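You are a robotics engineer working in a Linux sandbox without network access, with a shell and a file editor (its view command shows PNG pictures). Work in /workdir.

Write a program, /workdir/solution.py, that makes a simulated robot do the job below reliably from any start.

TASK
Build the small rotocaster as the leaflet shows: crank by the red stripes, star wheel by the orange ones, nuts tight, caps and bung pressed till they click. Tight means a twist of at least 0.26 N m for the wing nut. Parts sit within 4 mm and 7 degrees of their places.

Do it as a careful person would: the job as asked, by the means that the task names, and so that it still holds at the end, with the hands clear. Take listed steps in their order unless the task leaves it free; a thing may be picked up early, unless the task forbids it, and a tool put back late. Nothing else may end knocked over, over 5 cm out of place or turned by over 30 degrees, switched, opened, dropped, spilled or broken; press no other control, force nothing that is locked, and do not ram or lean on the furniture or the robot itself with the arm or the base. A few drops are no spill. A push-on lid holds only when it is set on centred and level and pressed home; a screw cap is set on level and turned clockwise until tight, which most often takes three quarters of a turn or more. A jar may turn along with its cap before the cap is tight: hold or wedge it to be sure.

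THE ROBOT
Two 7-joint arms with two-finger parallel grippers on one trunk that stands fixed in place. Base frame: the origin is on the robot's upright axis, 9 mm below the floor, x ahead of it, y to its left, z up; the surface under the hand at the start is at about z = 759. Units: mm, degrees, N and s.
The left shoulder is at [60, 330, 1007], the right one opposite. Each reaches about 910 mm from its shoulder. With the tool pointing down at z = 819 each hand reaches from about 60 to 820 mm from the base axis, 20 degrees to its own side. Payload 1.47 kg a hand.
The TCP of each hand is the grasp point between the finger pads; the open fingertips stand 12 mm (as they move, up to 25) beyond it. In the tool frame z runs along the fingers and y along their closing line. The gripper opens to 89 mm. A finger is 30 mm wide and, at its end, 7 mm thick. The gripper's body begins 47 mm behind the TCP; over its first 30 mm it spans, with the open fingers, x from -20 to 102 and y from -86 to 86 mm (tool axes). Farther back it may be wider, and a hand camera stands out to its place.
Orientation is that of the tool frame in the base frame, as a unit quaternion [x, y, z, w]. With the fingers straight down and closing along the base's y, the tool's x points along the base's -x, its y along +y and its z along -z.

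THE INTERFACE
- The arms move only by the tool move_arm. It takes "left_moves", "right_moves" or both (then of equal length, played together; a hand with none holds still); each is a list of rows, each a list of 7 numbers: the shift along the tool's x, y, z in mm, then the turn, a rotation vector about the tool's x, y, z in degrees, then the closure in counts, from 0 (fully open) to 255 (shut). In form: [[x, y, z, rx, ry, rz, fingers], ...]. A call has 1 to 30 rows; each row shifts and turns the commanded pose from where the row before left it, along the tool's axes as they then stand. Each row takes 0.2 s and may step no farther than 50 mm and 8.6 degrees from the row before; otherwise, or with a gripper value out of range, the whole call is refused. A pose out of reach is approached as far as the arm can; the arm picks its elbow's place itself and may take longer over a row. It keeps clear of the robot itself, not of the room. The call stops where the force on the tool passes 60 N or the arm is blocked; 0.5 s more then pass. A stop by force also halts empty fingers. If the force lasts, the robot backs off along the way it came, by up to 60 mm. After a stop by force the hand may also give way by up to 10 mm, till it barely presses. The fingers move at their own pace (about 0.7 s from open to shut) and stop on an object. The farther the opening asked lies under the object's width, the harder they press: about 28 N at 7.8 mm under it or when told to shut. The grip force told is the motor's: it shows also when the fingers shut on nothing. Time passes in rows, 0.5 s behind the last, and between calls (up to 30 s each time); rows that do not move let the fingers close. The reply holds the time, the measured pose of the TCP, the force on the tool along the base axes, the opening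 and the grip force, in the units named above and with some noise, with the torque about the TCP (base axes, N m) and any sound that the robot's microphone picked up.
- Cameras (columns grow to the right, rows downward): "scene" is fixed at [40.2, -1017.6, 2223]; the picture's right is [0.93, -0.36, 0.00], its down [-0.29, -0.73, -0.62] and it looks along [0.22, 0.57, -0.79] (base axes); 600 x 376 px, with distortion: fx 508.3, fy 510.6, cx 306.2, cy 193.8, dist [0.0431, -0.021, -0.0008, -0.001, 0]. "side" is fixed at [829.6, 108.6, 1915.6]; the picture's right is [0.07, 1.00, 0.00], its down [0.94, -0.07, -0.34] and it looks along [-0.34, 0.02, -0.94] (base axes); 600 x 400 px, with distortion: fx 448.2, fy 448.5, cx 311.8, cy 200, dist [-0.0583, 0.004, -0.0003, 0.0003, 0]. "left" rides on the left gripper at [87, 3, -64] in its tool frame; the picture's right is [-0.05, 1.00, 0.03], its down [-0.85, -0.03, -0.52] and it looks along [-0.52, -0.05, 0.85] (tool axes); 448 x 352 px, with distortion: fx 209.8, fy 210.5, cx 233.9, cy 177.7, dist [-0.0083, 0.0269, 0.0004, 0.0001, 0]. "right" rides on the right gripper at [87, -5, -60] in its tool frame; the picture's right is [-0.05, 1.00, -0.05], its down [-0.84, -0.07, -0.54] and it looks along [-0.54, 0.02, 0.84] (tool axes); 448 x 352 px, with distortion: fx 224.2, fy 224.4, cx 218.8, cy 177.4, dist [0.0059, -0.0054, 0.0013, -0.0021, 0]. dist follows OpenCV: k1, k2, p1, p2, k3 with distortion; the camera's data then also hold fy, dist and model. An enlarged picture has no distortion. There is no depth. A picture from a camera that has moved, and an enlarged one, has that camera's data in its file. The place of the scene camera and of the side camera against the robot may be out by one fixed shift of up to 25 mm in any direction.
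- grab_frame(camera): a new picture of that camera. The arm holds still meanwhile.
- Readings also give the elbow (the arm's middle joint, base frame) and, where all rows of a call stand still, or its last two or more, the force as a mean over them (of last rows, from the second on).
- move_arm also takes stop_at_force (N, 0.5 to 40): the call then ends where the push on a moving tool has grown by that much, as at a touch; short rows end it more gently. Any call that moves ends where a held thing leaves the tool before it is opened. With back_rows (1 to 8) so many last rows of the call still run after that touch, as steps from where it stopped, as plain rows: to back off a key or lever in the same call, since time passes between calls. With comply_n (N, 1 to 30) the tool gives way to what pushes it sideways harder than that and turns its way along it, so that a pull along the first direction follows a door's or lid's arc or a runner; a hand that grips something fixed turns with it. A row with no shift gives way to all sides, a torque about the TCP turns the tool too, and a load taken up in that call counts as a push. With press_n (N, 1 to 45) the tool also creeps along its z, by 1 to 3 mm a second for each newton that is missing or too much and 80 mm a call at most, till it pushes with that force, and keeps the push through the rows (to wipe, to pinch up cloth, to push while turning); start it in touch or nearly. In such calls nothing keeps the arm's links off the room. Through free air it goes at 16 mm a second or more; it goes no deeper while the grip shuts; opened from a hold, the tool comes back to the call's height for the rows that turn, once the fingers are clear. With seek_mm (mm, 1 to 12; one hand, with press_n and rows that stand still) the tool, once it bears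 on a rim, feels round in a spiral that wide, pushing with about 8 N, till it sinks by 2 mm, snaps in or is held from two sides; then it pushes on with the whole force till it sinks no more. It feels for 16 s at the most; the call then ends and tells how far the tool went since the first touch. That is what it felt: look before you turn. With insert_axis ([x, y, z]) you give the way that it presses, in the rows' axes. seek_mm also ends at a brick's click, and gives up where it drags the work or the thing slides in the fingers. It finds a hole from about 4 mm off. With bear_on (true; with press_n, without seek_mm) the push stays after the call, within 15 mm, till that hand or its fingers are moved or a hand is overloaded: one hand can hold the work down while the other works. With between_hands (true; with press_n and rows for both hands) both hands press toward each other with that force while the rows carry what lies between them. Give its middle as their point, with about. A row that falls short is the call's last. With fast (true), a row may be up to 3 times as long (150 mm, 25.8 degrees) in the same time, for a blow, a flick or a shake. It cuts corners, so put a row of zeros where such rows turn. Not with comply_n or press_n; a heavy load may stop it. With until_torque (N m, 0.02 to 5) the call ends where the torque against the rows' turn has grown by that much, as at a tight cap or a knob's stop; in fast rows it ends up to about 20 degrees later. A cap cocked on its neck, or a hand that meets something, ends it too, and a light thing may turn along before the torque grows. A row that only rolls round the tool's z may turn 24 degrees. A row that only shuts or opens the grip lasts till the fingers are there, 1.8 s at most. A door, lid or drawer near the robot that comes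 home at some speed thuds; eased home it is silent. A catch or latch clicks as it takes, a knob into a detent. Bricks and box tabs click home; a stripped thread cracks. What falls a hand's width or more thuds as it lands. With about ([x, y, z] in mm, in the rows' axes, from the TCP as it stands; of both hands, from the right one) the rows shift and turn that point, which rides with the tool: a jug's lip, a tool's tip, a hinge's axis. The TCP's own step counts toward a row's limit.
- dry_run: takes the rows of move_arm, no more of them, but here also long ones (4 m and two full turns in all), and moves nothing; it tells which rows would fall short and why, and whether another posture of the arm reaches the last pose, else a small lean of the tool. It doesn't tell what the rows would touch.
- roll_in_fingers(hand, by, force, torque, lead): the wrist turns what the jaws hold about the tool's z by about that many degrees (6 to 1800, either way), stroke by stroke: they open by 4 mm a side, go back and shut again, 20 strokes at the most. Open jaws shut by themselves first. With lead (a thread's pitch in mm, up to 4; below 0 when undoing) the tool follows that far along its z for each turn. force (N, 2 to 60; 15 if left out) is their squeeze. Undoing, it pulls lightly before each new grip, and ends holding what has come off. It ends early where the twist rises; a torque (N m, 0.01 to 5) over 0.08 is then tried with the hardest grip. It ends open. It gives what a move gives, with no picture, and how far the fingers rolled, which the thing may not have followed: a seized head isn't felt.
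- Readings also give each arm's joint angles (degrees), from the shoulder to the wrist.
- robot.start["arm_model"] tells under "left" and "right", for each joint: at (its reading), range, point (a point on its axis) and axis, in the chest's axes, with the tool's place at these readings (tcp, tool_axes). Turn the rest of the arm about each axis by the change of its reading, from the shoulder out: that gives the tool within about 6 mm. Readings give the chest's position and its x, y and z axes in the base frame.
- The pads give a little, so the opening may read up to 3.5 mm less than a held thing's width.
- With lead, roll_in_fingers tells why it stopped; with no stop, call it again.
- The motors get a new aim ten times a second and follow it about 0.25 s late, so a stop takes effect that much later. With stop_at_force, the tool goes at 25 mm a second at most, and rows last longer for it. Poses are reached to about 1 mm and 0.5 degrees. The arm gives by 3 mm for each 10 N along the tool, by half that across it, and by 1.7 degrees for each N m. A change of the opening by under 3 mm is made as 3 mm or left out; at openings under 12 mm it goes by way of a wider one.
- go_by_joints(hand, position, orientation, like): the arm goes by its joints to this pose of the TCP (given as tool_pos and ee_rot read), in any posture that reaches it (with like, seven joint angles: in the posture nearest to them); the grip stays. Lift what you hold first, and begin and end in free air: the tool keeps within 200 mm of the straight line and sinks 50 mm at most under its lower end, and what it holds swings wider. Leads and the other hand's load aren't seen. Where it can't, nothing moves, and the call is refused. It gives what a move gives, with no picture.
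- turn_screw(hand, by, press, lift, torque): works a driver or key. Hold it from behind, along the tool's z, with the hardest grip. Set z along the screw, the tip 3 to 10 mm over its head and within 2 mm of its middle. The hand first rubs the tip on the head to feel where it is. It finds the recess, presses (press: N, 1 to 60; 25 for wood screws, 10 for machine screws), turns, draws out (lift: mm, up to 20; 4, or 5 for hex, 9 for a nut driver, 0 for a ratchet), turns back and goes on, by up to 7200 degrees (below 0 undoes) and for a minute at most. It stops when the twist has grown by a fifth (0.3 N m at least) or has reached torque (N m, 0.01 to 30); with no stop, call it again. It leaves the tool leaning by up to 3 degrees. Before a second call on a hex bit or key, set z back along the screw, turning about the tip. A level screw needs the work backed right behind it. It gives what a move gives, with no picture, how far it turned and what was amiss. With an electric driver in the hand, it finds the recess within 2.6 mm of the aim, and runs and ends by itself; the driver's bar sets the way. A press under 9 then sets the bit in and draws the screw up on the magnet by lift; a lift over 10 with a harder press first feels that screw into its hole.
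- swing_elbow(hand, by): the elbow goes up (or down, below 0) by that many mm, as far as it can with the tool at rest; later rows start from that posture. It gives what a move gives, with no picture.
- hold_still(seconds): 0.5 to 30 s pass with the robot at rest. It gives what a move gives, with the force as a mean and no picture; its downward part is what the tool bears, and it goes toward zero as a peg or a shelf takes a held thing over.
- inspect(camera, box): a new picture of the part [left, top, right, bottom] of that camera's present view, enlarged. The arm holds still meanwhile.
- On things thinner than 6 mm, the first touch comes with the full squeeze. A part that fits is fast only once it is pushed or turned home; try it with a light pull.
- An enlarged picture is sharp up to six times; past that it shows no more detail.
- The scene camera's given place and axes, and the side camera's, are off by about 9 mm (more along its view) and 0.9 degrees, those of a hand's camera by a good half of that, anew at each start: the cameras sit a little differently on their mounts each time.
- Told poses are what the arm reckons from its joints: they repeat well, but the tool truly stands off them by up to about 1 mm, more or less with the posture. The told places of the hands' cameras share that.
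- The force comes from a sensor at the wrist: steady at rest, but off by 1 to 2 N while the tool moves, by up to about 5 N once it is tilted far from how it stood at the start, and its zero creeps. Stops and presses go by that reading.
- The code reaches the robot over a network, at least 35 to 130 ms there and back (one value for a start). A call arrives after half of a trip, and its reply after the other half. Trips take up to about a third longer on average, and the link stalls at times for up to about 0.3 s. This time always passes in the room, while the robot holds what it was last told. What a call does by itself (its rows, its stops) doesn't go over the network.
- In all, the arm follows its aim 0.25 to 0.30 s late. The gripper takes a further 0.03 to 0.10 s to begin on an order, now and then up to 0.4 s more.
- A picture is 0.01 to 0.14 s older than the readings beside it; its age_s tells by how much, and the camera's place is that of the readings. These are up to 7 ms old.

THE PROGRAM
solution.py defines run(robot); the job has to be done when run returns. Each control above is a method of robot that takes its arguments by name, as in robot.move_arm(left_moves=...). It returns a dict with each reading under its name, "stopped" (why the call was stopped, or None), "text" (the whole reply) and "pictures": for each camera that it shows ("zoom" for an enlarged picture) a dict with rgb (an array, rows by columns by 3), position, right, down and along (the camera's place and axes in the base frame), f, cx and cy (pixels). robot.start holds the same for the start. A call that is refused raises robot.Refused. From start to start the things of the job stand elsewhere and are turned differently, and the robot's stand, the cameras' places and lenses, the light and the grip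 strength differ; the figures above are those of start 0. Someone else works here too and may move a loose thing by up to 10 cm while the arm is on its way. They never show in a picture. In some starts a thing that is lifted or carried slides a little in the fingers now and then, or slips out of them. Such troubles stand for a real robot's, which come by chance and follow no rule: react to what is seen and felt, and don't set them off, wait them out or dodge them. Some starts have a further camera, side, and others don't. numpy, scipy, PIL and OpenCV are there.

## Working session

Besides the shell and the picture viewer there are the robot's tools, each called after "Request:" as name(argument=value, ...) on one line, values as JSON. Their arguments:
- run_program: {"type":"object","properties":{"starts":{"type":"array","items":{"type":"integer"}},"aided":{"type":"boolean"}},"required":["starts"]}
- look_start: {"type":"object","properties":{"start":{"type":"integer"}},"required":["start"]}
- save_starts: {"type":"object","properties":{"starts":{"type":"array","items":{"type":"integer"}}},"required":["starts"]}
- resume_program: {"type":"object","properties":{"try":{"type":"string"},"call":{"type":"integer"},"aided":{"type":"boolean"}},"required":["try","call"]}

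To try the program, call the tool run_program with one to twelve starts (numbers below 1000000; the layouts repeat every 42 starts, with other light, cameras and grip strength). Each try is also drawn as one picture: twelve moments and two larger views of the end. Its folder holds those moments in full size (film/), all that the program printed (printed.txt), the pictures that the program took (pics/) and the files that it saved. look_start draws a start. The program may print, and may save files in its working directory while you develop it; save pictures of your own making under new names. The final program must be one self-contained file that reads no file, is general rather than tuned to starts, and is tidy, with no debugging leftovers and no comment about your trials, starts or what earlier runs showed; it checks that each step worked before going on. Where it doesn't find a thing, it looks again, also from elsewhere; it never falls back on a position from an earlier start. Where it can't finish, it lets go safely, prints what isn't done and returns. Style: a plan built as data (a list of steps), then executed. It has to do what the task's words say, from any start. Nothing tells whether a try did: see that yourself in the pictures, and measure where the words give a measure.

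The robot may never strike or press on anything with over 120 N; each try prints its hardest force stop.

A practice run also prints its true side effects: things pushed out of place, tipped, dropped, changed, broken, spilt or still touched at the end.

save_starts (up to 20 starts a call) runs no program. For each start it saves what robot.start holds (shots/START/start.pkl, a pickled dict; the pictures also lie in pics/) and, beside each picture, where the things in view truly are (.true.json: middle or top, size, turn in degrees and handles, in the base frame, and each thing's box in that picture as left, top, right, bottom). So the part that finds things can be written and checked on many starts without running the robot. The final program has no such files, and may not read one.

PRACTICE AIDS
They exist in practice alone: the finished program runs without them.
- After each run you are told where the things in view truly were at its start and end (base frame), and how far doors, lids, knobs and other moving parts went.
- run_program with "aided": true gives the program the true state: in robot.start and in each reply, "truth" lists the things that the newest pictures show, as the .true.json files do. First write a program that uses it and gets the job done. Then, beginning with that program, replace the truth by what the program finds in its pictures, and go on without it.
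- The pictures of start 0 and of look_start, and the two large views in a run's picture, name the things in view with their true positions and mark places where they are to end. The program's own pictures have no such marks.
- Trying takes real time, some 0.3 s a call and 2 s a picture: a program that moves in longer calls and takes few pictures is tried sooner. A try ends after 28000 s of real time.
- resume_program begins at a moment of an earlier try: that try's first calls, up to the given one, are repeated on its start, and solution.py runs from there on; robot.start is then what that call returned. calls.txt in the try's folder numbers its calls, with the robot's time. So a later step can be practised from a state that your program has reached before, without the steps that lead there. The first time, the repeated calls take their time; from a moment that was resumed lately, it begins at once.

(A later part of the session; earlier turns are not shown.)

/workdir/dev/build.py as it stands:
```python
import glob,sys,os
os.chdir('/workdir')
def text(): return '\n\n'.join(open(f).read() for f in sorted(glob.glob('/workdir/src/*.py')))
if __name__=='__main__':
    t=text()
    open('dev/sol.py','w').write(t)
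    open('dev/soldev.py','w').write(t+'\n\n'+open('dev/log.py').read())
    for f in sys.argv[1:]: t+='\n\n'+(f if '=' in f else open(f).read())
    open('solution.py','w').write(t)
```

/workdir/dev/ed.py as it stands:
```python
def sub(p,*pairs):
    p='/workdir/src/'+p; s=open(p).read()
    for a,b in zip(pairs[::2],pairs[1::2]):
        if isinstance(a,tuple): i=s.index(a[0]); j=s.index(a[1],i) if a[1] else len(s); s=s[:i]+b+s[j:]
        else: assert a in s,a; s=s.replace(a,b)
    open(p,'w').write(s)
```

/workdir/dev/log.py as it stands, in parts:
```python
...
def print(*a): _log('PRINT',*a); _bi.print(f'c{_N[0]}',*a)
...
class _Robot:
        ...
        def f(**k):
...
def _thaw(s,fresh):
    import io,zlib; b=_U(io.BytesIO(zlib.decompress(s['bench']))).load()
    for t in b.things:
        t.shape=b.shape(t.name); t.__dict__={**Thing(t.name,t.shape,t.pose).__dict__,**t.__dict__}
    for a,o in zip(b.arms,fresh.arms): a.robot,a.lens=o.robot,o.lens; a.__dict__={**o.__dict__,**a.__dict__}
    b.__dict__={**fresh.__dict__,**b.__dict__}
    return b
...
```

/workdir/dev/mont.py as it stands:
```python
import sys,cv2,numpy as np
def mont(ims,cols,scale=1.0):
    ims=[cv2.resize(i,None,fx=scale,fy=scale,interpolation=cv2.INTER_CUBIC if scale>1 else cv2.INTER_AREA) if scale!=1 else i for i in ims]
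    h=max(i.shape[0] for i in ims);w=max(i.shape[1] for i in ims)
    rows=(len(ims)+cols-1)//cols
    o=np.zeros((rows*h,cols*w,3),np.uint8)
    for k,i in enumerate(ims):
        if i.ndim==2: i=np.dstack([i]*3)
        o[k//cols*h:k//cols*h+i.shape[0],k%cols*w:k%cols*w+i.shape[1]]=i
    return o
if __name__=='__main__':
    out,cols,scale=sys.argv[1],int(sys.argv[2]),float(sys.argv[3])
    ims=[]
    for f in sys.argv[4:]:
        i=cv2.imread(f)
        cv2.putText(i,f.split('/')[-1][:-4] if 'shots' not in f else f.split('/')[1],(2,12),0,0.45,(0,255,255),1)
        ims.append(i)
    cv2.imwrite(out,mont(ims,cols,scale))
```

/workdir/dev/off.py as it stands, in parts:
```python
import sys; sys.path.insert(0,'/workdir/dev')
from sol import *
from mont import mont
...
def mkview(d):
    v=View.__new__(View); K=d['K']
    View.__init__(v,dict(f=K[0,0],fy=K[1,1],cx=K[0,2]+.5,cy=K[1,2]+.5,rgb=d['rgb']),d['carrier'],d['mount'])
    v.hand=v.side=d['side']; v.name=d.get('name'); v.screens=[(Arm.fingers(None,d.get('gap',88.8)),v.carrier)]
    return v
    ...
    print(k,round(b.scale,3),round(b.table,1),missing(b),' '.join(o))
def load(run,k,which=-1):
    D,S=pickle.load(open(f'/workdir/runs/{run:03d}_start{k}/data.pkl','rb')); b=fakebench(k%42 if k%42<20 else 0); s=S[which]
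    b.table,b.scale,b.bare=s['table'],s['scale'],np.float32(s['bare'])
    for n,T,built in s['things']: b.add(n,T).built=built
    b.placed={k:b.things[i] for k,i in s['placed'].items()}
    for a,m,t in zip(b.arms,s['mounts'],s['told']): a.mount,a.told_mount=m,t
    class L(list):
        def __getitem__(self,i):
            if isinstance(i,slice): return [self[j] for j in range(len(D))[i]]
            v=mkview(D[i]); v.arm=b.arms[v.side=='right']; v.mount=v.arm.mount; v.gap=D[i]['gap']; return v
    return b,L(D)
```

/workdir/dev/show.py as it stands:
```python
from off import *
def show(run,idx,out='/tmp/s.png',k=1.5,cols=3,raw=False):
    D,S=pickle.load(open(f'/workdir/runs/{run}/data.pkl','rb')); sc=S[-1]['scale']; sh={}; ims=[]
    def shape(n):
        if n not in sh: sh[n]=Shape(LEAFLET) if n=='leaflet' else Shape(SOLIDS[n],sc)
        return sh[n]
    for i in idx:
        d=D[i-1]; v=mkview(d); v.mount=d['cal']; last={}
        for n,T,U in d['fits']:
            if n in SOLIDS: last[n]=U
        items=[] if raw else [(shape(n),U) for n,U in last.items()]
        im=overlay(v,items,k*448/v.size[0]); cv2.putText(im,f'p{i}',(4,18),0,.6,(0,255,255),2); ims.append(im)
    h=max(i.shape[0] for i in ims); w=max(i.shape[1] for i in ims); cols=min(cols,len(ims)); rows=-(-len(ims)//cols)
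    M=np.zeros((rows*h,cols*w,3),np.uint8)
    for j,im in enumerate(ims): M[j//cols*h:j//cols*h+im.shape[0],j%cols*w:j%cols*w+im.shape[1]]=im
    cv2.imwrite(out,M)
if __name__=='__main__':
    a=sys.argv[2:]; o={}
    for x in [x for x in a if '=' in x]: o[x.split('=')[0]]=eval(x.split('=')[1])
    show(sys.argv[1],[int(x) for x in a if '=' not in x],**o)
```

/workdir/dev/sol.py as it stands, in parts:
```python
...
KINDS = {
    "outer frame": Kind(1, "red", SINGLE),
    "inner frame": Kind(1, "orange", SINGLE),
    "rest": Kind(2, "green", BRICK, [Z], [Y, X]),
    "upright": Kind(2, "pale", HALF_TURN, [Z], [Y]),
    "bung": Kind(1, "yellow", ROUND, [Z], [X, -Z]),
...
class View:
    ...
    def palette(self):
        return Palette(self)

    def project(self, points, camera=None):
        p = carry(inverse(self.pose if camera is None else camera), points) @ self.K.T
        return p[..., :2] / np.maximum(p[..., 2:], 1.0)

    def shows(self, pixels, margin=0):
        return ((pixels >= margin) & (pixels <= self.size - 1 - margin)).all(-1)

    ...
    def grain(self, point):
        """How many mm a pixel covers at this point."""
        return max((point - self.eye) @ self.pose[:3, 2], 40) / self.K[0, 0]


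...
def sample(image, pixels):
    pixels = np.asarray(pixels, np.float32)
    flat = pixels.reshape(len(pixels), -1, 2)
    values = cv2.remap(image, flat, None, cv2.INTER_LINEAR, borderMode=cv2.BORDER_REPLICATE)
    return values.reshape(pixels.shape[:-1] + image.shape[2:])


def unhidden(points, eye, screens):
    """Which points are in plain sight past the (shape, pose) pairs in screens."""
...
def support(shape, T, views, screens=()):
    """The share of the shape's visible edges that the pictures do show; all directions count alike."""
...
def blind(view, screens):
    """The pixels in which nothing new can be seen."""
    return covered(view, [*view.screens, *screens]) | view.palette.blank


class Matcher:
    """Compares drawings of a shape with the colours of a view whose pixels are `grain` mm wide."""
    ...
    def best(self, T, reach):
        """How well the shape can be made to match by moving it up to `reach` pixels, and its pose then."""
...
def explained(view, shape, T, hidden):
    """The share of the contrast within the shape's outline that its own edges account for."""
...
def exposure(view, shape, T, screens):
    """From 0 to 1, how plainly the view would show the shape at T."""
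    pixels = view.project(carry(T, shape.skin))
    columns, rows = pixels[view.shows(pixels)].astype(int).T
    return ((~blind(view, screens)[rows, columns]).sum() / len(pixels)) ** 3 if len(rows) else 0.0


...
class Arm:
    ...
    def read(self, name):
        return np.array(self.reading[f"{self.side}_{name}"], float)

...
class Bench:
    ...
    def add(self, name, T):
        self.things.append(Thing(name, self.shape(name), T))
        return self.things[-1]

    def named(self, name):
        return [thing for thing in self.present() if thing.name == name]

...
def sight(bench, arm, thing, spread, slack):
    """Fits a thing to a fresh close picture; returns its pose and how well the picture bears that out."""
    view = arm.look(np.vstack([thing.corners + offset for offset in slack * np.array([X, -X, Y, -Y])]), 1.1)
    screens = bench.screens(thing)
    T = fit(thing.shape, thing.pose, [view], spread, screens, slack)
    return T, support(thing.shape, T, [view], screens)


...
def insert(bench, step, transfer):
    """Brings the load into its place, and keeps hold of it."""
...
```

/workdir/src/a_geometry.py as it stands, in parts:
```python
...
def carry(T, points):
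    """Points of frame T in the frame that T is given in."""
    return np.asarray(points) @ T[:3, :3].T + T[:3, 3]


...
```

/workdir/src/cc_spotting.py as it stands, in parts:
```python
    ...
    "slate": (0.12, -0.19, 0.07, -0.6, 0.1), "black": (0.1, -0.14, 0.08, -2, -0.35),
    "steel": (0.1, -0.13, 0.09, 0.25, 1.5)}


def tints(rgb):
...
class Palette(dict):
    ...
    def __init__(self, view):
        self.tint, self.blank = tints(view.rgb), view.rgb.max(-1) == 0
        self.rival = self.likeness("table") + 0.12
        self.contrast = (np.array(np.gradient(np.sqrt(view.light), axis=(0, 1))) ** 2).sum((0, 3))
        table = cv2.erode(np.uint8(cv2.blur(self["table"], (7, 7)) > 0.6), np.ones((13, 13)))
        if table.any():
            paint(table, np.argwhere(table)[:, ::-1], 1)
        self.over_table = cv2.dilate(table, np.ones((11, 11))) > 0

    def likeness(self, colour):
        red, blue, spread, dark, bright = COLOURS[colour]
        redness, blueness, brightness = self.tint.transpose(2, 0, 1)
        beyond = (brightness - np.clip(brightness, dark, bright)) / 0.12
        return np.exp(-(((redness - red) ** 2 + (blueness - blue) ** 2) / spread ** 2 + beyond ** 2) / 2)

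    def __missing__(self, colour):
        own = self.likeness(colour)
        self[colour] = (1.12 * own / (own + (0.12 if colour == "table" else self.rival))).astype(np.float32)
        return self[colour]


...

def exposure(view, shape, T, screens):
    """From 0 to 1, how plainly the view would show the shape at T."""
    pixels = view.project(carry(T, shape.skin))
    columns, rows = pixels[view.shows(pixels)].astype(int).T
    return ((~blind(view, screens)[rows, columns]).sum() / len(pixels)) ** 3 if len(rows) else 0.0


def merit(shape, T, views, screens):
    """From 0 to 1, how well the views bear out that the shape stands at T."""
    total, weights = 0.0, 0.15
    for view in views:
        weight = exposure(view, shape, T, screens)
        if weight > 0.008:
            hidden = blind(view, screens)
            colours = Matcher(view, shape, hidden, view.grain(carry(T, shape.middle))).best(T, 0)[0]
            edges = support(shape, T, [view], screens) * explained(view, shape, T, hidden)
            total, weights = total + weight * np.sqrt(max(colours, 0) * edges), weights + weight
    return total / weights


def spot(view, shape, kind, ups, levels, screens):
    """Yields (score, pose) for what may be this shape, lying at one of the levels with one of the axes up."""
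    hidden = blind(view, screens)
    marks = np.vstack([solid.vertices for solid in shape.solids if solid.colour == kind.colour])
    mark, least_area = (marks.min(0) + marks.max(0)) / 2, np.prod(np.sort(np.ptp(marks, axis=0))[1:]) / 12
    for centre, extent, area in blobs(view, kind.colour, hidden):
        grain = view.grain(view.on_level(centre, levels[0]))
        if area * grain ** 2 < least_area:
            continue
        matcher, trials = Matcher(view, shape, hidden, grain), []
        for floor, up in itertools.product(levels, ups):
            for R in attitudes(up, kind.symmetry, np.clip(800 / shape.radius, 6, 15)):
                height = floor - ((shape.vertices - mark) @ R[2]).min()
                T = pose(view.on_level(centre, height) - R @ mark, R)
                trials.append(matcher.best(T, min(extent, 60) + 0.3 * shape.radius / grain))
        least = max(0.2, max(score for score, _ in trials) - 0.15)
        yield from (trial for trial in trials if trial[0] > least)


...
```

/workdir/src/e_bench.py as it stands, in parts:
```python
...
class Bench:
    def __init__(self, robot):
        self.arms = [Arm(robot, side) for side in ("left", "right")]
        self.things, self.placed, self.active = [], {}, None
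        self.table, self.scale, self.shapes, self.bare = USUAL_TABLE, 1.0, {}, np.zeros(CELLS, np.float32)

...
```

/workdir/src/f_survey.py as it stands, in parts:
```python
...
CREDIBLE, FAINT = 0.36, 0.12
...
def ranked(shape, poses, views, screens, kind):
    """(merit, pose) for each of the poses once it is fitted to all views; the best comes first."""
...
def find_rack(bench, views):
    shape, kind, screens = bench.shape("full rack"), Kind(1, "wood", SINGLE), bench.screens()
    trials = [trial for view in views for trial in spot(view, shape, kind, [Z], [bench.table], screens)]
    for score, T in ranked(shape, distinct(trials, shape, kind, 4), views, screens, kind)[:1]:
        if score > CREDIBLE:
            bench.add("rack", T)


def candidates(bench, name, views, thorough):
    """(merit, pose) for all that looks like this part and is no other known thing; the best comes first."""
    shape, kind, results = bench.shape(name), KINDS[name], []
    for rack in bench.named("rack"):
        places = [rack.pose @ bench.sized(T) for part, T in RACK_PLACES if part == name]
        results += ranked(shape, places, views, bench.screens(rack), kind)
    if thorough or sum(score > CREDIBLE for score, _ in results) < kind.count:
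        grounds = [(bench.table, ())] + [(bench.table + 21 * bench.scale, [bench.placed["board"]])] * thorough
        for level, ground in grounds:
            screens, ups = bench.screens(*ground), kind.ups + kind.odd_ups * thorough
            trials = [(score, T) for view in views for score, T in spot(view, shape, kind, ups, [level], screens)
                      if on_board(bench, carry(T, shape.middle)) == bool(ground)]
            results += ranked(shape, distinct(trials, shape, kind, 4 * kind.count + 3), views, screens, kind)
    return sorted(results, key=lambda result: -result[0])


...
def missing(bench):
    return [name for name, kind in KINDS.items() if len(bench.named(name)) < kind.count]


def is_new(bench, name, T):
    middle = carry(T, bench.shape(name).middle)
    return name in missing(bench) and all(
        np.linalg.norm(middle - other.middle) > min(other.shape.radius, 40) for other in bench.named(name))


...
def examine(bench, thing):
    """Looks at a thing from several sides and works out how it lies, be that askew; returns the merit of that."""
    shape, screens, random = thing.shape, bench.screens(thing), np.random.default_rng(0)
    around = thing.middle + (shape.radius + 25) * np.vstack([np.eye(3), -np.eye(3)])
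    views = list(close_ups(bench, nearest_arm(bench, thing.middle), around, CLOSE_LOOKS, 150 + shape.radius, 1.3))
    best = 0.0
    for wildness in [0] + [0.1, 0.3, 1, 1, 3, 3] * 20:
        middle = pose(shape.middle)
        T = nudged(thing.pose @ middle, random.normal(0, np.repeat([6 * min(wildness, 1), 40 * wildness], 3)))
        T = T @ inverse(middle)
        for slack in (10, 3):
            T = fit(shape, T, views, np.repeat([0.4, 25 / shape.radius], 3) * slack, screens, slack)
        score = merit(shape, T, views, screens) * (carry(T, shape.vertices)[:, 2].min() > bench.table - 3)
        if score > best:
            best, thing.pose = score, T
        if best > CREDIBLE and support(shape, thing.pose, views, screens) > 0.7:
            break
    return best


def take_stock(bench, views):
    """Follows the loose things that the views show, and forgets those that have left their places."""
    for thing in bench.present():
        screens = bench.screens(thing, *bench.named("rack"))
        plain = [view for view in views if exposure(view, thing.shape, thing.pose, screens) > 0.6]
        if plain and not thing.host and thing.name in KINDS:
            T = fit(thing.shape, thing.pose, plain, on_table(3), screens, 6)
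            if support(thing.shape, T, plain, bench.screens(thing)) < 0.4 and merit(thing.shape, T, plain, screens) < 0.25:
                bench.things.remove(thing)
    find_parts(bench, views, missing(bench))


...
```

Request:
run_program(starts=[0,1,3])

```text
start 0: the program ran to its end; ended at 122 s after 62 calls; force stops 0; side effects: none; picture: runs/014_start0/film.png
truly, at the start (base frame, mm): caster base board middle [487.0, 142.0, 779.0], turned -163.0 degrees; upright middle [715.0, -181.0, 833.0], turned 174.0 degrees; frame rest middle [454.0, 519.0, 815.0], turned 126.0 degrees; upright middle [709.0, -237.0, 833.0], turned 174.0 degrees; frame rest middle [395.0, 604.0, 815.0], turned -104.0 degrees; striker peg middle [780.0, -297.0, 781.0], turned -173.0 degrees; outer frame middle [644.0, 541.0, 772.0], turned 58.0 degrees; inner frame middle [340.0, 314.0, 791.0], turned -84.0 degrees; star wheel middle [648.0, -293.0, 779.0], turned 78.0 degrees; crank middle [611.0, -45.0, 768.0], turned 119.0 degrees; lower mould half middle [496.0, -390.0, 772.0], turned -109.0 degrees; upper mould half middle [368.0, -430.0, 770.0], turned 12.0 degrees; clamp batten middle [496.0, -263.0, 764.0], turned 114.0 degrees; blue bearing cap middle [560.0, -330.0, 769.0], turned -82.0 degrees; blue bearing cap middle [602.0, -143.0, 766.0], turned 155.0 degrees; black bearing cap middle [647.0, -409.0, 766.0], turned -29.0 degrees
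truly, at the end (base frame, mm): caster base board middle [487.0, 142.0, 779.0], turned -163.0 degrees; upright middle [715.0, -181.0, 833.0], turned 174.0 degrees; frame rest middle [454.0, 519.0, 815.0], turned 126.0 degrees; upright middle [709.0, -237.0, 833.0], turned 174.0 degrees; frame rest middle [395.0, 604.0, 815.0], turned -104.0 degrees; striker peg middle [780.0, -297.0, 781.0], turned -173.0 degrees; outer frame middle [644.0, 541.0, 772.0], turned 58.0 degrees; inner frame middle [340.0, 314.0, 791.0], turned -84.0 degrees; star wheel middle [648.0, -293.0, 779.0], turned 78.0 degrees; crank middle [611.0, -45.0, 768.0], turned 119.0 degrees; lower mould half middle [496.0, -390.0, 772.0], turned -109.0 degrees; upper mould half middle [368.0, -430.0, 770.0], turned 12.0 degrees; clamp batten middle [496.0, -263.0, 764.0], turned 114.0 degrees; blue bearing cap middle [560.0, -330.0, 769.0], turned -82.0 degrees; blue bearing cap middle [602.0, -143.0, 766.0], turned 155.0 degrees; black bearing cap middle [647.0, -409.0, 766.0], turned -29.0 degrees
c62                                               ~^^^^^^^^
  File "solution.py", line 2014, in carry_out
    catch_up(bench, step)
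    ~~~~~~~~^^^^^^^^^^^^^
  File "solution.py", line 1998, in catch_up
    if bench.doubted:
       ^^^^^^^^^^^^^
AttributeError: 'Bench' object has no attribute 'doubted'

c62 real 108 cpu 27 pics 24

start 1: the program ran to its end; ended at 464 s after 183 calls; force stops 0; side effects: none; picture: runs/014_start1/film.png
truly, at the start (base frame, mm): caster base board middle [493.0, 49.0, 780.0], turned -176.0 degrees; upright middle [761.0, -223.0, 842.0], turned 167.0 degrees; frame rest middle [283.0, 529.0, 821.0], turned -141.0 degrees; upright middle [747.0, -286.0, 842.0], turned 167.0 degrees; frame rest middle [384.0, 608.0, 821.0], turned 81.0 degrees; striker peg middle [276.0, -259.0, 782.0], turned -90.0 degrees; outer frame middle [629.0, 454.0, 772.0], turned -178.0 degrees; inner frame middle [355.0, 375.0, 794.0], turned 16.0 degrees; star wheel middle [733.0, -350.0, 800.0], turned 77.0 degrees; crank middle [433.0, -187.0, 767.0], turned -134.0 degrees; lower mould half middle [478.0, -514.0, 772.0], turned 158.0 degrees; upper mould half middle [659.0, -547.0, 769.0], turned 8.0 degrees; clamp batten middle [371.0, -364.0, 763.0], turned -169.0 degrees; black bearing cap middle [562.0, -234.0, 768.0], turned -59.0 degrees; black bearing cap middle [335.0, -277.0, 765.0], turned 166.0 degrees; blue bearing cap middle [627.0, -267.0, 765.0], turned -7.0 degrees
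truly, at the end (base frame, mm): caster base board middle [493.0, 49.0, 780.0], turned -176.0 degrees; upright middle [761.0, -223.0, 842.0], turned 167.0 degrees; frame rest middle [283.0, 529.0, 821.0], turned -141.0 degrees; upright middle [747.0, -286.0, 842.0], turned 167.0 degrees; frame rest middle [384.0, 608.0, 821.0], turned 81.0 degrees; striker peg middle [276.0, -259.0, 782.0], turned -90.0 degrees; outer frame middle [629.0, 454.0, 772.0], turned -178.0 degrees; inner frame middle [355.0, 375.0, 794.0], turned 16.0 degrees; star wheel middle [733.0, -350.0, 800.0], turned 77.0 degrees; crank middle [433.0, -187.0, 767.0], turned -134.0 degrees; lower mould half middle [478.0, -514.0, 772.0], turned 158.0 degrees; upper mould half middle [659.0, -547.0, 769.0], turned 8.0 degrees; clamp batten middle [371.0, -364.0, 763.0], turned -169.0 degrees; black bearing cap middle [562.0, -234.0, 768.0], turned -59.0 degrees; black bearing cap middle [335.0, -277.0, 765.0], turned 166.0 degrees; blue bearing cap middle [627.0, -267.0, 765.0], turned -7.0 degrees
c183                                               ~^^^^^^^^
  File "solution.py", line 2014, in carry_out
    catch_up(bench, step)
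    ~~~~~~~~^^^^^^^^^^^^^
  File "solution.py", line 1998, in catch_up
    if bench.doubted:
       ^^^^^^^^^^^^^
AttributeError: 'Bench' object has no attribute 'doubted'

c183 real 375 cpu 109 pics 71

start 3: the program ran to its end; ended at 133 s after 68 calls; force stops 0; side effects: none; picture: runs/014_start3/film.png
truly, at the start (base frame, mm): caster base board middle [459.0, 39.0, 764.0], turned -7.0 degrees; upright middle [691.0, -285.0, 818.0], turned 175.0 degrees; frame rest middle [305.0, 370.0, 799.0], turned -97.0 degrees; upright middle [685.0, -341.0, 818.0], turned 175.0 degrees; frame rest middle [455.0, 379.0, 799.0], turned 126.0 degrees; striker peg middle [536.0, -431.0, 766.0], turned 38.0 degrees; outer frame middle [700.0, 437.0, 757.0], turned 63.0 degrees; inner frame middle [464.0, 249.0, 776.0], turned 85.0 degrees; star wheel middle [771.0, -408.0, 764.0], turned 103.0 degrees; crank middle [489.0, -181.0, 752.0], turned 95.0 degrees; lower mould half middle [380.0, -652.0, 757.0], turned 37.0 degrees; upper mould half middle [721.0, -121.0, 754.0], turned -43.0 degrees; clamp batten middle [480.0, -285.0, 749.0], turned -98.0 degrees; black bearing cap middle [396.0, -306.0, 751.0], turned 133.0 degrees; black bearing cap middle [553.0, -369.0, 751.0], turned 22.0 degrees; blue bearing cap middle [605.0, -403.0, 753.0], turned -93.0 degrees
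truly, at the end (base frame, mm): caster base board middle [459.0, 39.0, 764.0], turned -7.0 degrees; upright middle [691.0, -285.0, 818.0], turned 175.0 degrees; frame rest middle [305.0, 370.0, 799.0], turned -97.0 degrees; upright middle [685.0, -341.0, 818.0], turned 175.0 degrees; frame rest middle [455.0, 379.0, 799.0], turned 126.0 degrees; striker peg middle [536.0, -431.0, 766.0], turned 38.0 degrees; outer frame middle [700.0, 437.0, 757.0], turned 63.0 degrees; inner frame middle [464.0, 249.0, 776.0], turned 85.0 degrees; star wheel middle [771.0, -408.0, 764.0], turned 103.0 degrees; crank middle [489.0, -181.0, 752.0], turned 95.0 degrees; lower mould half middle [380.0, -652.0, 757.0], turned 37.0 degrees; upper mould half middle [721.0, -121.0, 754.0], turned -43.0 degrees; clamp batten middle [480.0, -285.0, 749.0], turned -98.0 degrees; black bearing cap middle [396.0, -306.0, 751.0], turned 133.0 degrees; black bearing cap middle [553.0, -369.0, 751.0], turned 22.0 degrees; blue bearing cap middle [605.0, -403.0, 753.0], turned -93.0 degrees
c68                                               ~^^^^^^^^
  File "solution.py", line 2014, in carry_out
    catch_up(bench, step)
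    ~~~~~~~~^^^^^^^^^^^^^
  File "solution.py", line 1998, in catch_up
    if bench.doubted:
       ^^^^^^^^^^^^^
AttributeError: 'Bench' object has no attribute 'doubted'

c68 real 113 cpu 25 pics 24
```

```bash
cd /workdir && python3 - <<'E'
import sys; sys.path.insert(0,'dev')
from ed import sub
sub('e_bench.py','''        self.things, self.placed, self.active = [], {}, None
''','''        self.things, self.placed, self.active, self.doubted = [], {}, None, False
''')
s=open('dev/off.py').read()
s=s.replace('from sol import *','from soldev import *\nimport soldev as sd\nfrom builtins import print\nsd._log=lambda *a:None\nimport sol\nfor _n in ("sight","fit_in_hand","host_in","examine","candidates"): globals()[_n]=getattr(sol,_n)')
i=s.index('def load(')
s=s[:i]+'''def load(run,k,which=-1):
    r=f'/workdir/runs/{run:03d}_start{k}'; D,S=pickle.load(open(r+'/data.pkl','rb')); f=Bench(NS(start=pickle.load(open(r+'/start.pkl','rb'))))
    s=[s for s in S if s['label']==which][0] if isinstance(which,str) else S[which] if which<30 else [s for s in S if s['call']==which][-1]
    b=sd._thaw(s,f)
    class L(list):
        def __getitem__(self,i):
            if isinstance(i,slice): return [self[j] for j in range(len(D))[i]]
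            v=mkview(D[i]); v.arm=b.arms[v.side=='right']; v.mount=v.arm.mount; v.gap=D[i]['gap']; v.d=D[i]; return v
    return b,L(D)
'''
open('dev/off.py','w').write(s)
E
python3 dev/build.py; grep -v "go_b" runs/014_start1/log.txt | cut -c1-200 | head -40; grep -c go_b runs/014*/log.txt;  grep -v "go_b" runs/014_start[03]/log.txt | grep -E "surv|cand|exam"
```

```text
[115s c63 p24]  cand upright True (0.31, [761, -222, 766]) (0.27, [414, 139, 780]) (0.26, [411, -44, 780]) (0.26, [615, 59, 780])
[145s c72 p27]  examine upright 0.26 [ 761.7 -222.7  842.5] [-0.01  0.    1.  ]
[172s c80 p30]  examine upright 0.1 [438.  133.6 862.1] [ 0.78 -0.55 -0.3 ]
[210s c105 p40]  cand star wheel True (0.35, [733, -351, 800]) (0.21, [524, 157, 787]) (0.21, [511, 149, 803]) (0.21, [529, 150, 803])
[229s c112 p43]  examine star wheel 0.0 [ 732.9 -350.9  800. ] [-0. -0.  1.]
[256s c119 p46]  examine star wheel 0.06 [515.1 164.3 790.6] [ 0.23 -0.21 -0.95]
[294s c145 p56]  cand star wheel True (0.36, [733, -351, 800]) (0.24, [529, 154, 803]) (0.21, [523, 161, 787]) (0.2, [511, 148, 803])
[321s c154 p59]  examine star wheel 0.05 [504.5 148.  815.8] [-0.32 -0.91  0.26]
[341s c158 p61]  examine star wheel 0.05 [438.4 164.3 793.5] [-0.46 -0.03  0.89]
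[375s c183 p71] surveyed 1.07 757.39 []
[375s c183 p71] == STATE peg
[375s c183 p71] Traceback (most recent call last):
  File "solution.py", line 2156, in run
    try: _run(_Robot(robot,start))
         ~~~~^^^^^^^^^^^^^^^^^^^^^
  File "solution.py", line 2028, in run
    while undone and carry_out(bench, undone[0]):
                     ~~~~~~~~~^^^^^^^^^^^^^^^^^^
  File "solution.py", line 2072, in <lambda>
    f=globals()[name]; globals()[name]=lambda *a,**k: g(f,*a,**k)
                                                      ~^^^^^^^^^^
  File "solution.py", line 2115, in _
    _AT[0]=PLAN.index(step); _state(b,step.label); return f(b,step)
                                                          ~^^^^^^^^
  File "solution.py", line 2014, in carry_out
    catch_up(bench, step)
    ~~~~~~~~^^^^^^^^^^^^^
  File "solution.py", line 1998, in catch_up
    if bench.doubted:
       ^^^^^^^^^^^^^
AttributeError: 'Bench' object has no attribute 'doubted'

[375s c183 p71] PRINT                                               ~^^^^^^^^
  File "solution.py", line 2014, in carry_out
    catch_up(bench, step)
    ~~~~~~~~^^^^^^^^^^^^^
  File "solution.py", line 1998, in catch_up
    if bench.doubted:
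       ^^^^^^^^^^^^^
AttributeError: 'Bench' object has no attribute 'doubted'
runs/014_start0/log.txt:7
runs/014_start1/log.txt:27
runs/014_start3/log.txt:11
runs/014_start0/log.txt:[108s c62 p24] surveyed 0.93 759.34 []
runs/014_start3/log.txt:[113s c68 p24] surveyed 0.93 743.87 []
```

```bash
cd /workdir/dev && python3 show.py 014_start1 25 26 27 41 42 43 k=1.1 && cat > tmp.py <<'E'
from off import *
b,V=load(14,1)
for n,ix in (('upright',(24,25,26)),('star wheel',(40,41,42))):
  for i in ix:
    v=V[i]; T=v.d['fits'][0][2]; sh=b.shape(n); sc=[(b.shape(m),U) for m,U in v.d['things'] if np.abs(U-v.d['fits'][0][1]).max()>1e-6]; h=blind(v,sc)
    print(n,np.array([exposure(v,sh,T,sc),support(sh,T,[v],sc),explained(v,sh,T,h),Matcher(v,sh,h,v.grain(carry(T,sh.middle))).best(T,0)[0]]), v.palette.tint[tuple(v.project(carry(T,sh.middle+[6,0,6])).astype(int)[::-1])])
E
python3 tmp.py
```

```text
upright [0.01 0.62 0.95 0.32] [ 0.24 -0.41 -0.07]
upright [0.09 0.74 0.94 0.47] [ 0.17 -0.34  0.41]
upright [0.04 0.73 0.93 0.32] [ 0.21 -0.43  0.31]
star wheel [0.   0.56 0.   0.12] [ 0.7  -0.72 -0.05]
star wheel [0.   0.38 0.   0.12] [ 0.64 -0.88  0.1 ]
star wheel [0.   0.61 0.   0.12] [ 0.79 -0.74 -0.23]
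```

View /tmp/s.png

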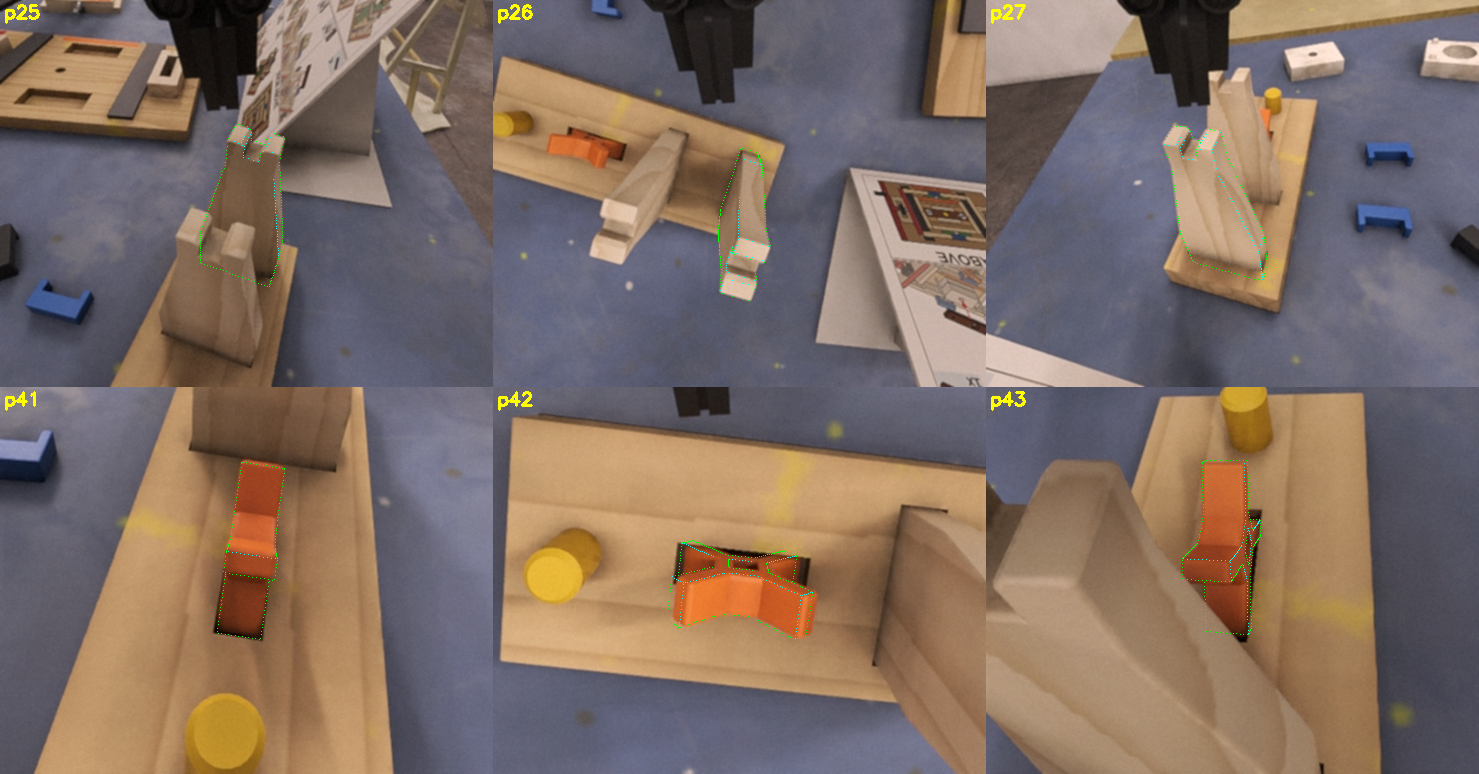

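```bash
cd /workdir && python3 - <<'E'
import sys; sys.path.insert(0,'dev')
from ed import sub
sub('cc_spotting.py',('def exposure','def spot'),'''def exposure(view, shape, T, screens):
    """From 0 to 1, how plainly the view would show the shape at T; and the screens that hide much of it."""
    points = carry(T, shape.skin[::len(shape.skin) // 60 + 1])
    pixels = view.project(points)
    shown = view.shows(pixels) & (sample(view.rgb, pixels).max(-1) > 0)
    if shown.mean() < 0.2:
        return 0.0, []
    screens = [*view.screens, *screens]
    free = [unhidden(points, view.eye, [screen]) for screen in screens]
    return np.all([shown, *free], axis=0).mean() ** 3, [screen for screen, f in zip(screens, free) if f.mean() < 0.7]


def merit(shape, T, views, screens):
    """From 0 to 1, how well the views bear out that the shape stands at T."""
    total, weights = 0.0, 0.1
    for view in views:
        weight, in_front = exposure(view, shape, T, screens)
        if weight > 0.01:
            hidden = blind(view, in_front)
            colours = Matcher(view, shape, hidden, view.grain(carry(T, shape.middle))).best(T, 0)[0]
            edges = support(shape, T, [view], screens) * explained(view, shape, T, hidden)
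            total, weights = total + weight * np.sqrt(max(colours, 0) * edges), weights + weight
    return total / weights


''')
sub('f_survey.py','ranked(shape, places, views, bench.screens(rack), kind)','ranked(shape, places, views, bench.screens(), kind)',
'4 * kind.count + 3), views, screens, kind)','4 * kind.count + 3), views, bench.screens(), kind)',
'''        screens = bench.screens(thing, *bench.named("rack"))
        plain = [view for view in views if exposure(view, thing.shape, thing.pose, screens) > 0.6]''','''        screens = bench.screens(thing)
        plain = [view for view in views if exposure(view, thing.shape, thing.pose, screens)[0] > 0.4]''',
'support(thing.shape, T, plain, bench.screens(thing))','support(thing.shape, T, plain, screens)',
'''    for wildness in [0] + [0.1, 0.3, 1, 1, 3, 3] * 20:''','''    for count, wildness in enumerate([0] + [0.1, 0.3, 1, 1, 3, 3] * 20):''',
'''        if best > CREDIBLE and support(shape, thing.pose, views, screens) > 0.7:''','''        if best < count / 400 or best > CREDIBLE and support(shape, thing.pose, views, screens) > 0.7:''')
E
python3 dev/build.py; cd dev; cat > sv.py <<'E'
from off import *
for a in sys.argv[1:]:
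    r,k=map(int,a.split(':')); b,V=load(r,k,0); views=[v for v in V[:24] if v.name=='wide']; t=time.time()
    b.things[:]=[x for x in b.things if x.name in('board','leaflet')]; find_rack(b,views); o=[]
    for n in KINDS:
        acc=[];rej=0
        for s,T in candidates(b,n,views,False):
            if s>CREDIBLE and is_new(b,n,T): b.add(n,T); acc.append(round(100*s))
            elif all(np.linalg.norm(carry(T,b.shape(n).middle)-x.middle)>25 for x in b.named(n)): rej=max(rej,round(100*s))
        o.append(f'{n[:4]}{acc}{rej or ""}'.replace(' ',''))
    print(a,round(time.time()-t),missing(b),*o)
E
python3 sv.py 14:0 14:1 14:3
```

```text
14:0 15 [] oute[58] inne[63] rest[75,74]21 upri[59,51] bung[63] batt[69]16 cran[64] star[54]15 uppe[75]62 lowe[68]24 peg[60] blue[71,68] blac[65,61]10 wing[60,49]45
14:1 16 ['upright', 'star wheel'] oute[59]17 inne[64] rest[77,72]24 upri[52]33 bung[51] batt[73] cran[57] star[]34 uppe[59]53 lowe[59]25 peg[65]8 blue[68,66] blac[69,65]12 wing[47,36]30
14:3 15 [] oute[67] inne[61] rest[79,78]33 upri[54,52] bung[59] batt[68] cran[59] star[46]17 uppe[66]57 lowe[63]32 peg[64] blue[65,63] blac[65,65]15 wing[46,42]39
```

```bash
cd /workdir && python3 - <<'E'
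import sys; sys.path.insert(0,'dev')
from ed import sub
sub('cc_spotting.py','''        own = self.likeness(colour)
        self[colour] = (1.12 * own / (own + (0.12 if colour == "table" else self.rival))).astype(np.float32)
''','''        own = self.likeness(colour)
        rivals = sum(self.likeness(other) for other in RIVALS.get(colour, ["table"]))
        self[colour] = (1.12 * own / (own + rivals + 0.12)).astype(np.float32)
''','''        self.rival = self.likeness("table") + 0.12
''','','''    "steel": (0.1, -0.13, 0.09, 0.25, 1.5)}
''','''    "steel": (0.1, -0.13, 0.09, 0.25, 1.5)}
RIVALS = {"table": [], "orange": ["wood"], "brown": ["wood"]}
''')
sub('f_survey.py','''        results += ranked(shape, places, views, bench.screens(), kind)
''','''        results += [(1.3 * score, T) for score, T in ranked(shape, places, views, bench.screens(), kind)]
''')
E
python3 dev/build.py; cd dev; python3 tmp.py;  python3 sv.py 14:1; cd ..; python3 dev/build.py dev/log.py "UNTIL='second wing nut'" "_LIMIT=1800"
```

```text
14:1 15 [] oute[59]17 inne[63] rest[77,72]24 upri[68,43] bung[67] batt[60] cran[57] star[52] uppe[59]53 lowe[59]25 peg[65] blue[68,66] blac[69,65]12 wing[47,36]30Traceback (most recent call last):
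  File "/workdir/dev/tmp.py", line 6, in <module>
    print(n,np.array([exposure(v,sh,T,sc),support(sh,T,[v],sc),explained(v,sh,T,h),Matcher(v,sh,h,v.grain(carry(T,sh.middle))).best(T,0)[0]]), v.palette.tint[tuple(v.project(carry(T,sh.middle+[6,0,6])).astype(int)[::-1])])
            ~~~~~~~~^^^^^^^^^^^^^^^^^^^^^^^^^^^^^^^^^^^^^^^^^^^^^^^^^^^^^^^^^^^^^^^^^^^^^^^^^^^^^^^^^^^^^^^^^^^^^^^^^^^^^^^^^^^^^^^^^^^^^^^^^
ValueError: setting an array element with a sequence. The requested array has an inhomogeneous shape after 1 dimensions. The detected shape was (4,) + inhomogeneous part.
```

Request:
run_program(starts=[0,1,3])

```text
start 0: the program ran to its end; ended at 504 s after 300 calls; force stops 0; side effects: none; picture: runs/015_start0/film.png
truly, at the start (base frame, mm): caster base board middle [487.0, 142.0, 779.0], turned -163.0 degrees; upright middle [715.0, -181.0, 833.0], turned 174.0 degrees; frame rest middle [454.0, 519.0, 815.0], turned 126.0 degrees; upright middle [709.0, -237.0, 833.0], turned 174.0 degrees; frame rest middle [395.0, 604.0, 815.0], turned -104.0 degrees; striker peg middle [780.0, -297.0, 781.0], turned -173.0 degrees; outer frame middle [644.0, 541.0, 772.0], turned 58.0 degrees; inner frame middle [340.0, 314.0, 791.0], turned -84.0 degrees; star wheel middle [648.0, -293.0, 779.0], turned 78.0 degrees; crank middle [611.0, -45.0, 768.0], turned 119.0 degrees; lower mould half middle [496.0, -390.0, 772.0], turned -109.0 degrees; upper mould half middle [368.0, -430.0, 770.0], turned 12.0 degrees; clamp batten middle [496.0, -263.0, 764.0], turned 114.0 degrees; blue bearing cap middle [560.0, -330.0, 769.0], turned -82.0 degrees; blue bearing cap middle [602.0, -143.0, 766.0], turned 155.0 degrees; black bearing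 cap middle [647.0, -409.0, 766.0], turned -29.0 degrees
truly, at the end (base frame, mm): caster base board middle [487.0, 142.0, 779.0], turned -163.0 degrees; upright middle [603.0, 177.0, 834.0], turned 107.0 degrees; frame rest middle [506.0, 81.0, 823.0], turned -163.0 degrees; upright middle [371.0, 106.0, 834.0], turned -73.0 degrees; frame rest middle [469.0, 203.0, 823.0], turned -164.0 degrees; striker peg middle [467.0, 136.0, 788.0], turned 173.0 degrees; outer frame middle [478.0, 139.0, 892.0], turned -163.0 degrees; inner frame middle [340.0, 314.0, 791.0], turned -84.0 degrees; star wheel middle [648.0, -293.0, 779.0], turned 78.0 degrees; crank middle [611.0, -45.0, 768.0], turned 119.0 degrees; lower mould half middle [496.0, -390.0, 772.0], turned -109.0 degrees; upper mould half middle [368.0, -430.0, 770.0], turned 12.0 degrees; clamp batten middle [496.0, -263.0, 764.0], turned 114.0 degrees; blue bearing cap middle [560.0, -330.0, 769.0], turned -82.0 degrees; blue bearing cap middle [602.0, -143.0, 766.0], turned 155.0 degrees; black bearing cap middle [647.0, -409.0, 766.0], turned -29.0 degrees
c253 inner frame: the fingers met something on their way round the inner frame
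c259 inner frame: the fingers met something on their way round the inner frame
c267 inner frame: the fingers met something on their way round the inner frame
c274 inner frame: the fingers met something on their way round the inner frame
c283 inner frame: the fingers met something on their way round the inner frame
c291 inner frame: the fingers met something on their way round the inner frame
c297 inner frame: the fingers met something on their way round the inner frame
c300 Not done: inner frame, red-side blue cap, plain-side blue cap, orange-side black cap, plain-side black cap, crank, star wheel, lower mould, upper mould, batten, first wing nut, second wing nut, bung
c300 real 376 cpu 39 pics 68

start 1: the program ran to its end; ended at 1768 s after 933 calls; force stops 0; side effects: none; picture: runs/015_start1/film.png
truly, at the start (base frame, mm): caster base board middle [493.0, 49.0, 780.0], turned -176.0 degrees; upright middle [761.0, -223.0, 842.0], turned 167.0 degrees; frame rest middle [283.0, 529.0, 821.0], turned -141.0 degrees; upright middle [747.0, -286.0, 842.0], turned 167.0 degrees; frame rest middle [384.0, 608.0, 821.0], turned 81.0 degrees; striker peg middle [276.0, -259.0, 782.0], turned -90.0 degrees; outer frame middle [629.0, 454.0, 772.0], turned -178.0 degrees; inner frame middle [355.0, 375.0, 794.0], turned 16.0 degrees; star wheel middle [733.0, -350.0, 800.0], turned 77.0 degrees; crank middle [433.0, -187.0, 767.0], turned -134.0 degrees; lower mould half middle [478.0, -514.0, 772.0], turned 158.0 degrees; upper mould half middle [659.0, -547.0, 769.0], turned 8.0 degrees; clamp batten middle [371.0, -364.0, 763.0], turned -169.0 degrees; black bearing cap middle [562.0, -234.0, 768.0], turned -59.0 degrees; black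 bearing cap middle [335.0, -277.0, 765.0], turned 166.0 degrees; blue bearing cap middle [627.0, -267.0, 765.0], turned -7.0 degrees
truly, at the end (base frame, mm): caster base board middle [493.0, 49.0, 780.0], turned -176.0 degrees; upright middle [633.0, 57.0, 843.0], turned -86.0 degrees; frame rest middle [498.0, -25.0, 831.0], turned 4.0 degrees; upright middle [354.0, 40.0, 843.0], turned -86.0 degrees; frame rest middle [489.0, 122.0, 831.0], turned -177.0 degrees; striker peg middle [470.0, 47.0, 790.0], turned 95.0 degrees; outer frame middle [481.0, 47.0, 910.0], turned -176.0 degrees; inner frame middle [491.0, 59.0, 932.0], turned -176.0 degrees; star wheel middle [733.0, -350.0, 800.0], turned 77.0 degrees; crank middle [433.0, -187.0, 767.0], turned -134.0 degrees; lower mould half middle [478.0, -514.0, 772.0], turned 158.0 degrees; upper mould half middle [659.0, -547.0, 769.0], turned 8.0 degrees; clamp batten middle [371.0, -364.0, 763.0], turned -169.0 degrees; black bearing cap middle [486.0, -12.0, 930.0], turned -163.0 degrees; black bearing cap middle [487.0, 131.0, 921.0], turned 4.0 degrees; blue bearing cap middle [353.0, 39.0, 922.0], turned 94.0 degrees
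c317 red-side blue cap: the blue cap isn't where it was
c486 orange-side black cap: the black cap doesn't sit in its place
c497 orange-side black cap: the black cap can't be made out in the hand
c613 orange-side black cap: the black cap won't go in
c625 orange-side black cap: the black cap isn't where it was
c678 orange-side black cap: the black cap didn't click
c724 plain-side black cap: the left arm was held up on its way
c750 plain-side black cap: the black cap doesn't sit in its place
c806 plain-side black cap: no black cap lies so that it can be taken
c906 plain-side black cap: the fingers missed the black cap
c917 plain-side black cap: the fingers missed the black cap
c925 plain-side black cap: the fingers missed the black cap
c929 plain-side black cap: the black cap isn't where it was
c933 Not done: plain-side black cap, crank, star wheel, lower mould, upper mould, batten, first wing nut, second wing nut, bung
c933 real 1470 cpu 252 pics 212

start 3: the program ran to its end; ended at 513 s after 307 calls; force stops 0; side effects: none; picture: runs/015_start3/film.png
truly, at the start (base frame, mm): caster base board middle [459.0, 39.0, 764.0], turned -7.0 degrees; upright middle [691.0, -285.0, 818.0], turned 175.0 degrees; frame rest middle [305.0, 370.0, 799.0], turned -97.0 degrees; upright middle [685.0, -341.0, 818.0], turned 175.0 degrees; frame rest middle [455.0, 379.0, 799.0], turned 126.0 degrees; striker peg middle [536.0, -431.0, 766.0], turned 38.0 degrees; outer frame middle [700.0, 437.0, 757.0], turned 63.0 degrees; inner frame middle [464.0, 249.0, 776.0], turned 85.0 degrees; star wheel middle [771.0, -408.0, 764.0], turned 103.0 degrees; crank middle [489.0, -181.0, 752.0], turned 95.0 degrees; lower mould half middle [380.0, -652.0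, 757.0], turned 37.0 degrees; upper mould half middle [721.0, -121.0, 754.0], turned -43.0 degrees; clamp batten middle [480.0, -285.0, 749.0], turned -98.0 degrees; black bearing cap middle [396.0, -306.0, 751.0], turned 133.0 degrees; black bearing cap middle [553.0, -369.0, 751.0], turned 22.0 degrees; blue bearing cap middle [605.0, -403.0, 753.0], turned -93.0 degrees
truly, at the end (base frame, mm): caster base board middle [458.0, 39.0, 764.0], turned -7.0 degrees; upright middle [579.0, 25.0, 819.0], turned 83.0 degrees; frame rest middle [465.0, 102.0, 808.0], turned -7.0 degrees; upright middle [338.0, 53.0, 819.0], turned -96.0 degrees; frame rest middle [450.0, -24.0, 808.0], turned -7.0 degrees; striker peg middle [478.0, 37.0, 772.0], turned 41.0 degrees; outer frame middle [468.0, 38.0, 876.0], turned -7.0 degrees; inner frame middle [468.0, 248.0, 776.0], turned 85.0 degrees; star wheel middle [771.0, -408.0, 764.0], turned 103.0 degrees; crank middle [489.0, -181.0, 752.0], turned 95.0 degrees; lower mould half middle [380.0, -652.0, 757.0], turned 37.0 degrees; upper mould half middle [721.0, -121.0, 754.0], turned -43.0 degrees; clamp batten middle [480.0, -285.0, 749.0], turned -98.0 degrees; black bearing cap middle [396.0, -306.0, 751.0], turned 133.0 degrees; black bearing cap middle [553.0, -369.0, 751.0], turned 22.0 degrees; blue bearing cap middle [605.0, -403.0, 753.0], turned -93.0 degrees
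c256 inner frame: the fingers met something on their way round the inner frame
c263 inner frame: the fingers met something on their way round the inner frame
c272 inner frame: the fingers met something on their way round the inner frame
c281 inner frame: the fingers met something on their way round the inner frame
c288 inner frame: the fingers met something on their way round the inner frame
c297 inner frame: the fingers met something on their way round the inner frame
c303 inner frame: the fingers met something on their way round the inner frame
c307 Not done: inner frame, red-side blue cap, plain-side blue cap, orange-side black cap, plain-side black cap, crank, star wheel, lower mould, upper mould, batten, first wing nut, second wing nut, bung
c307 real 371 cpu 38 pics 70
```

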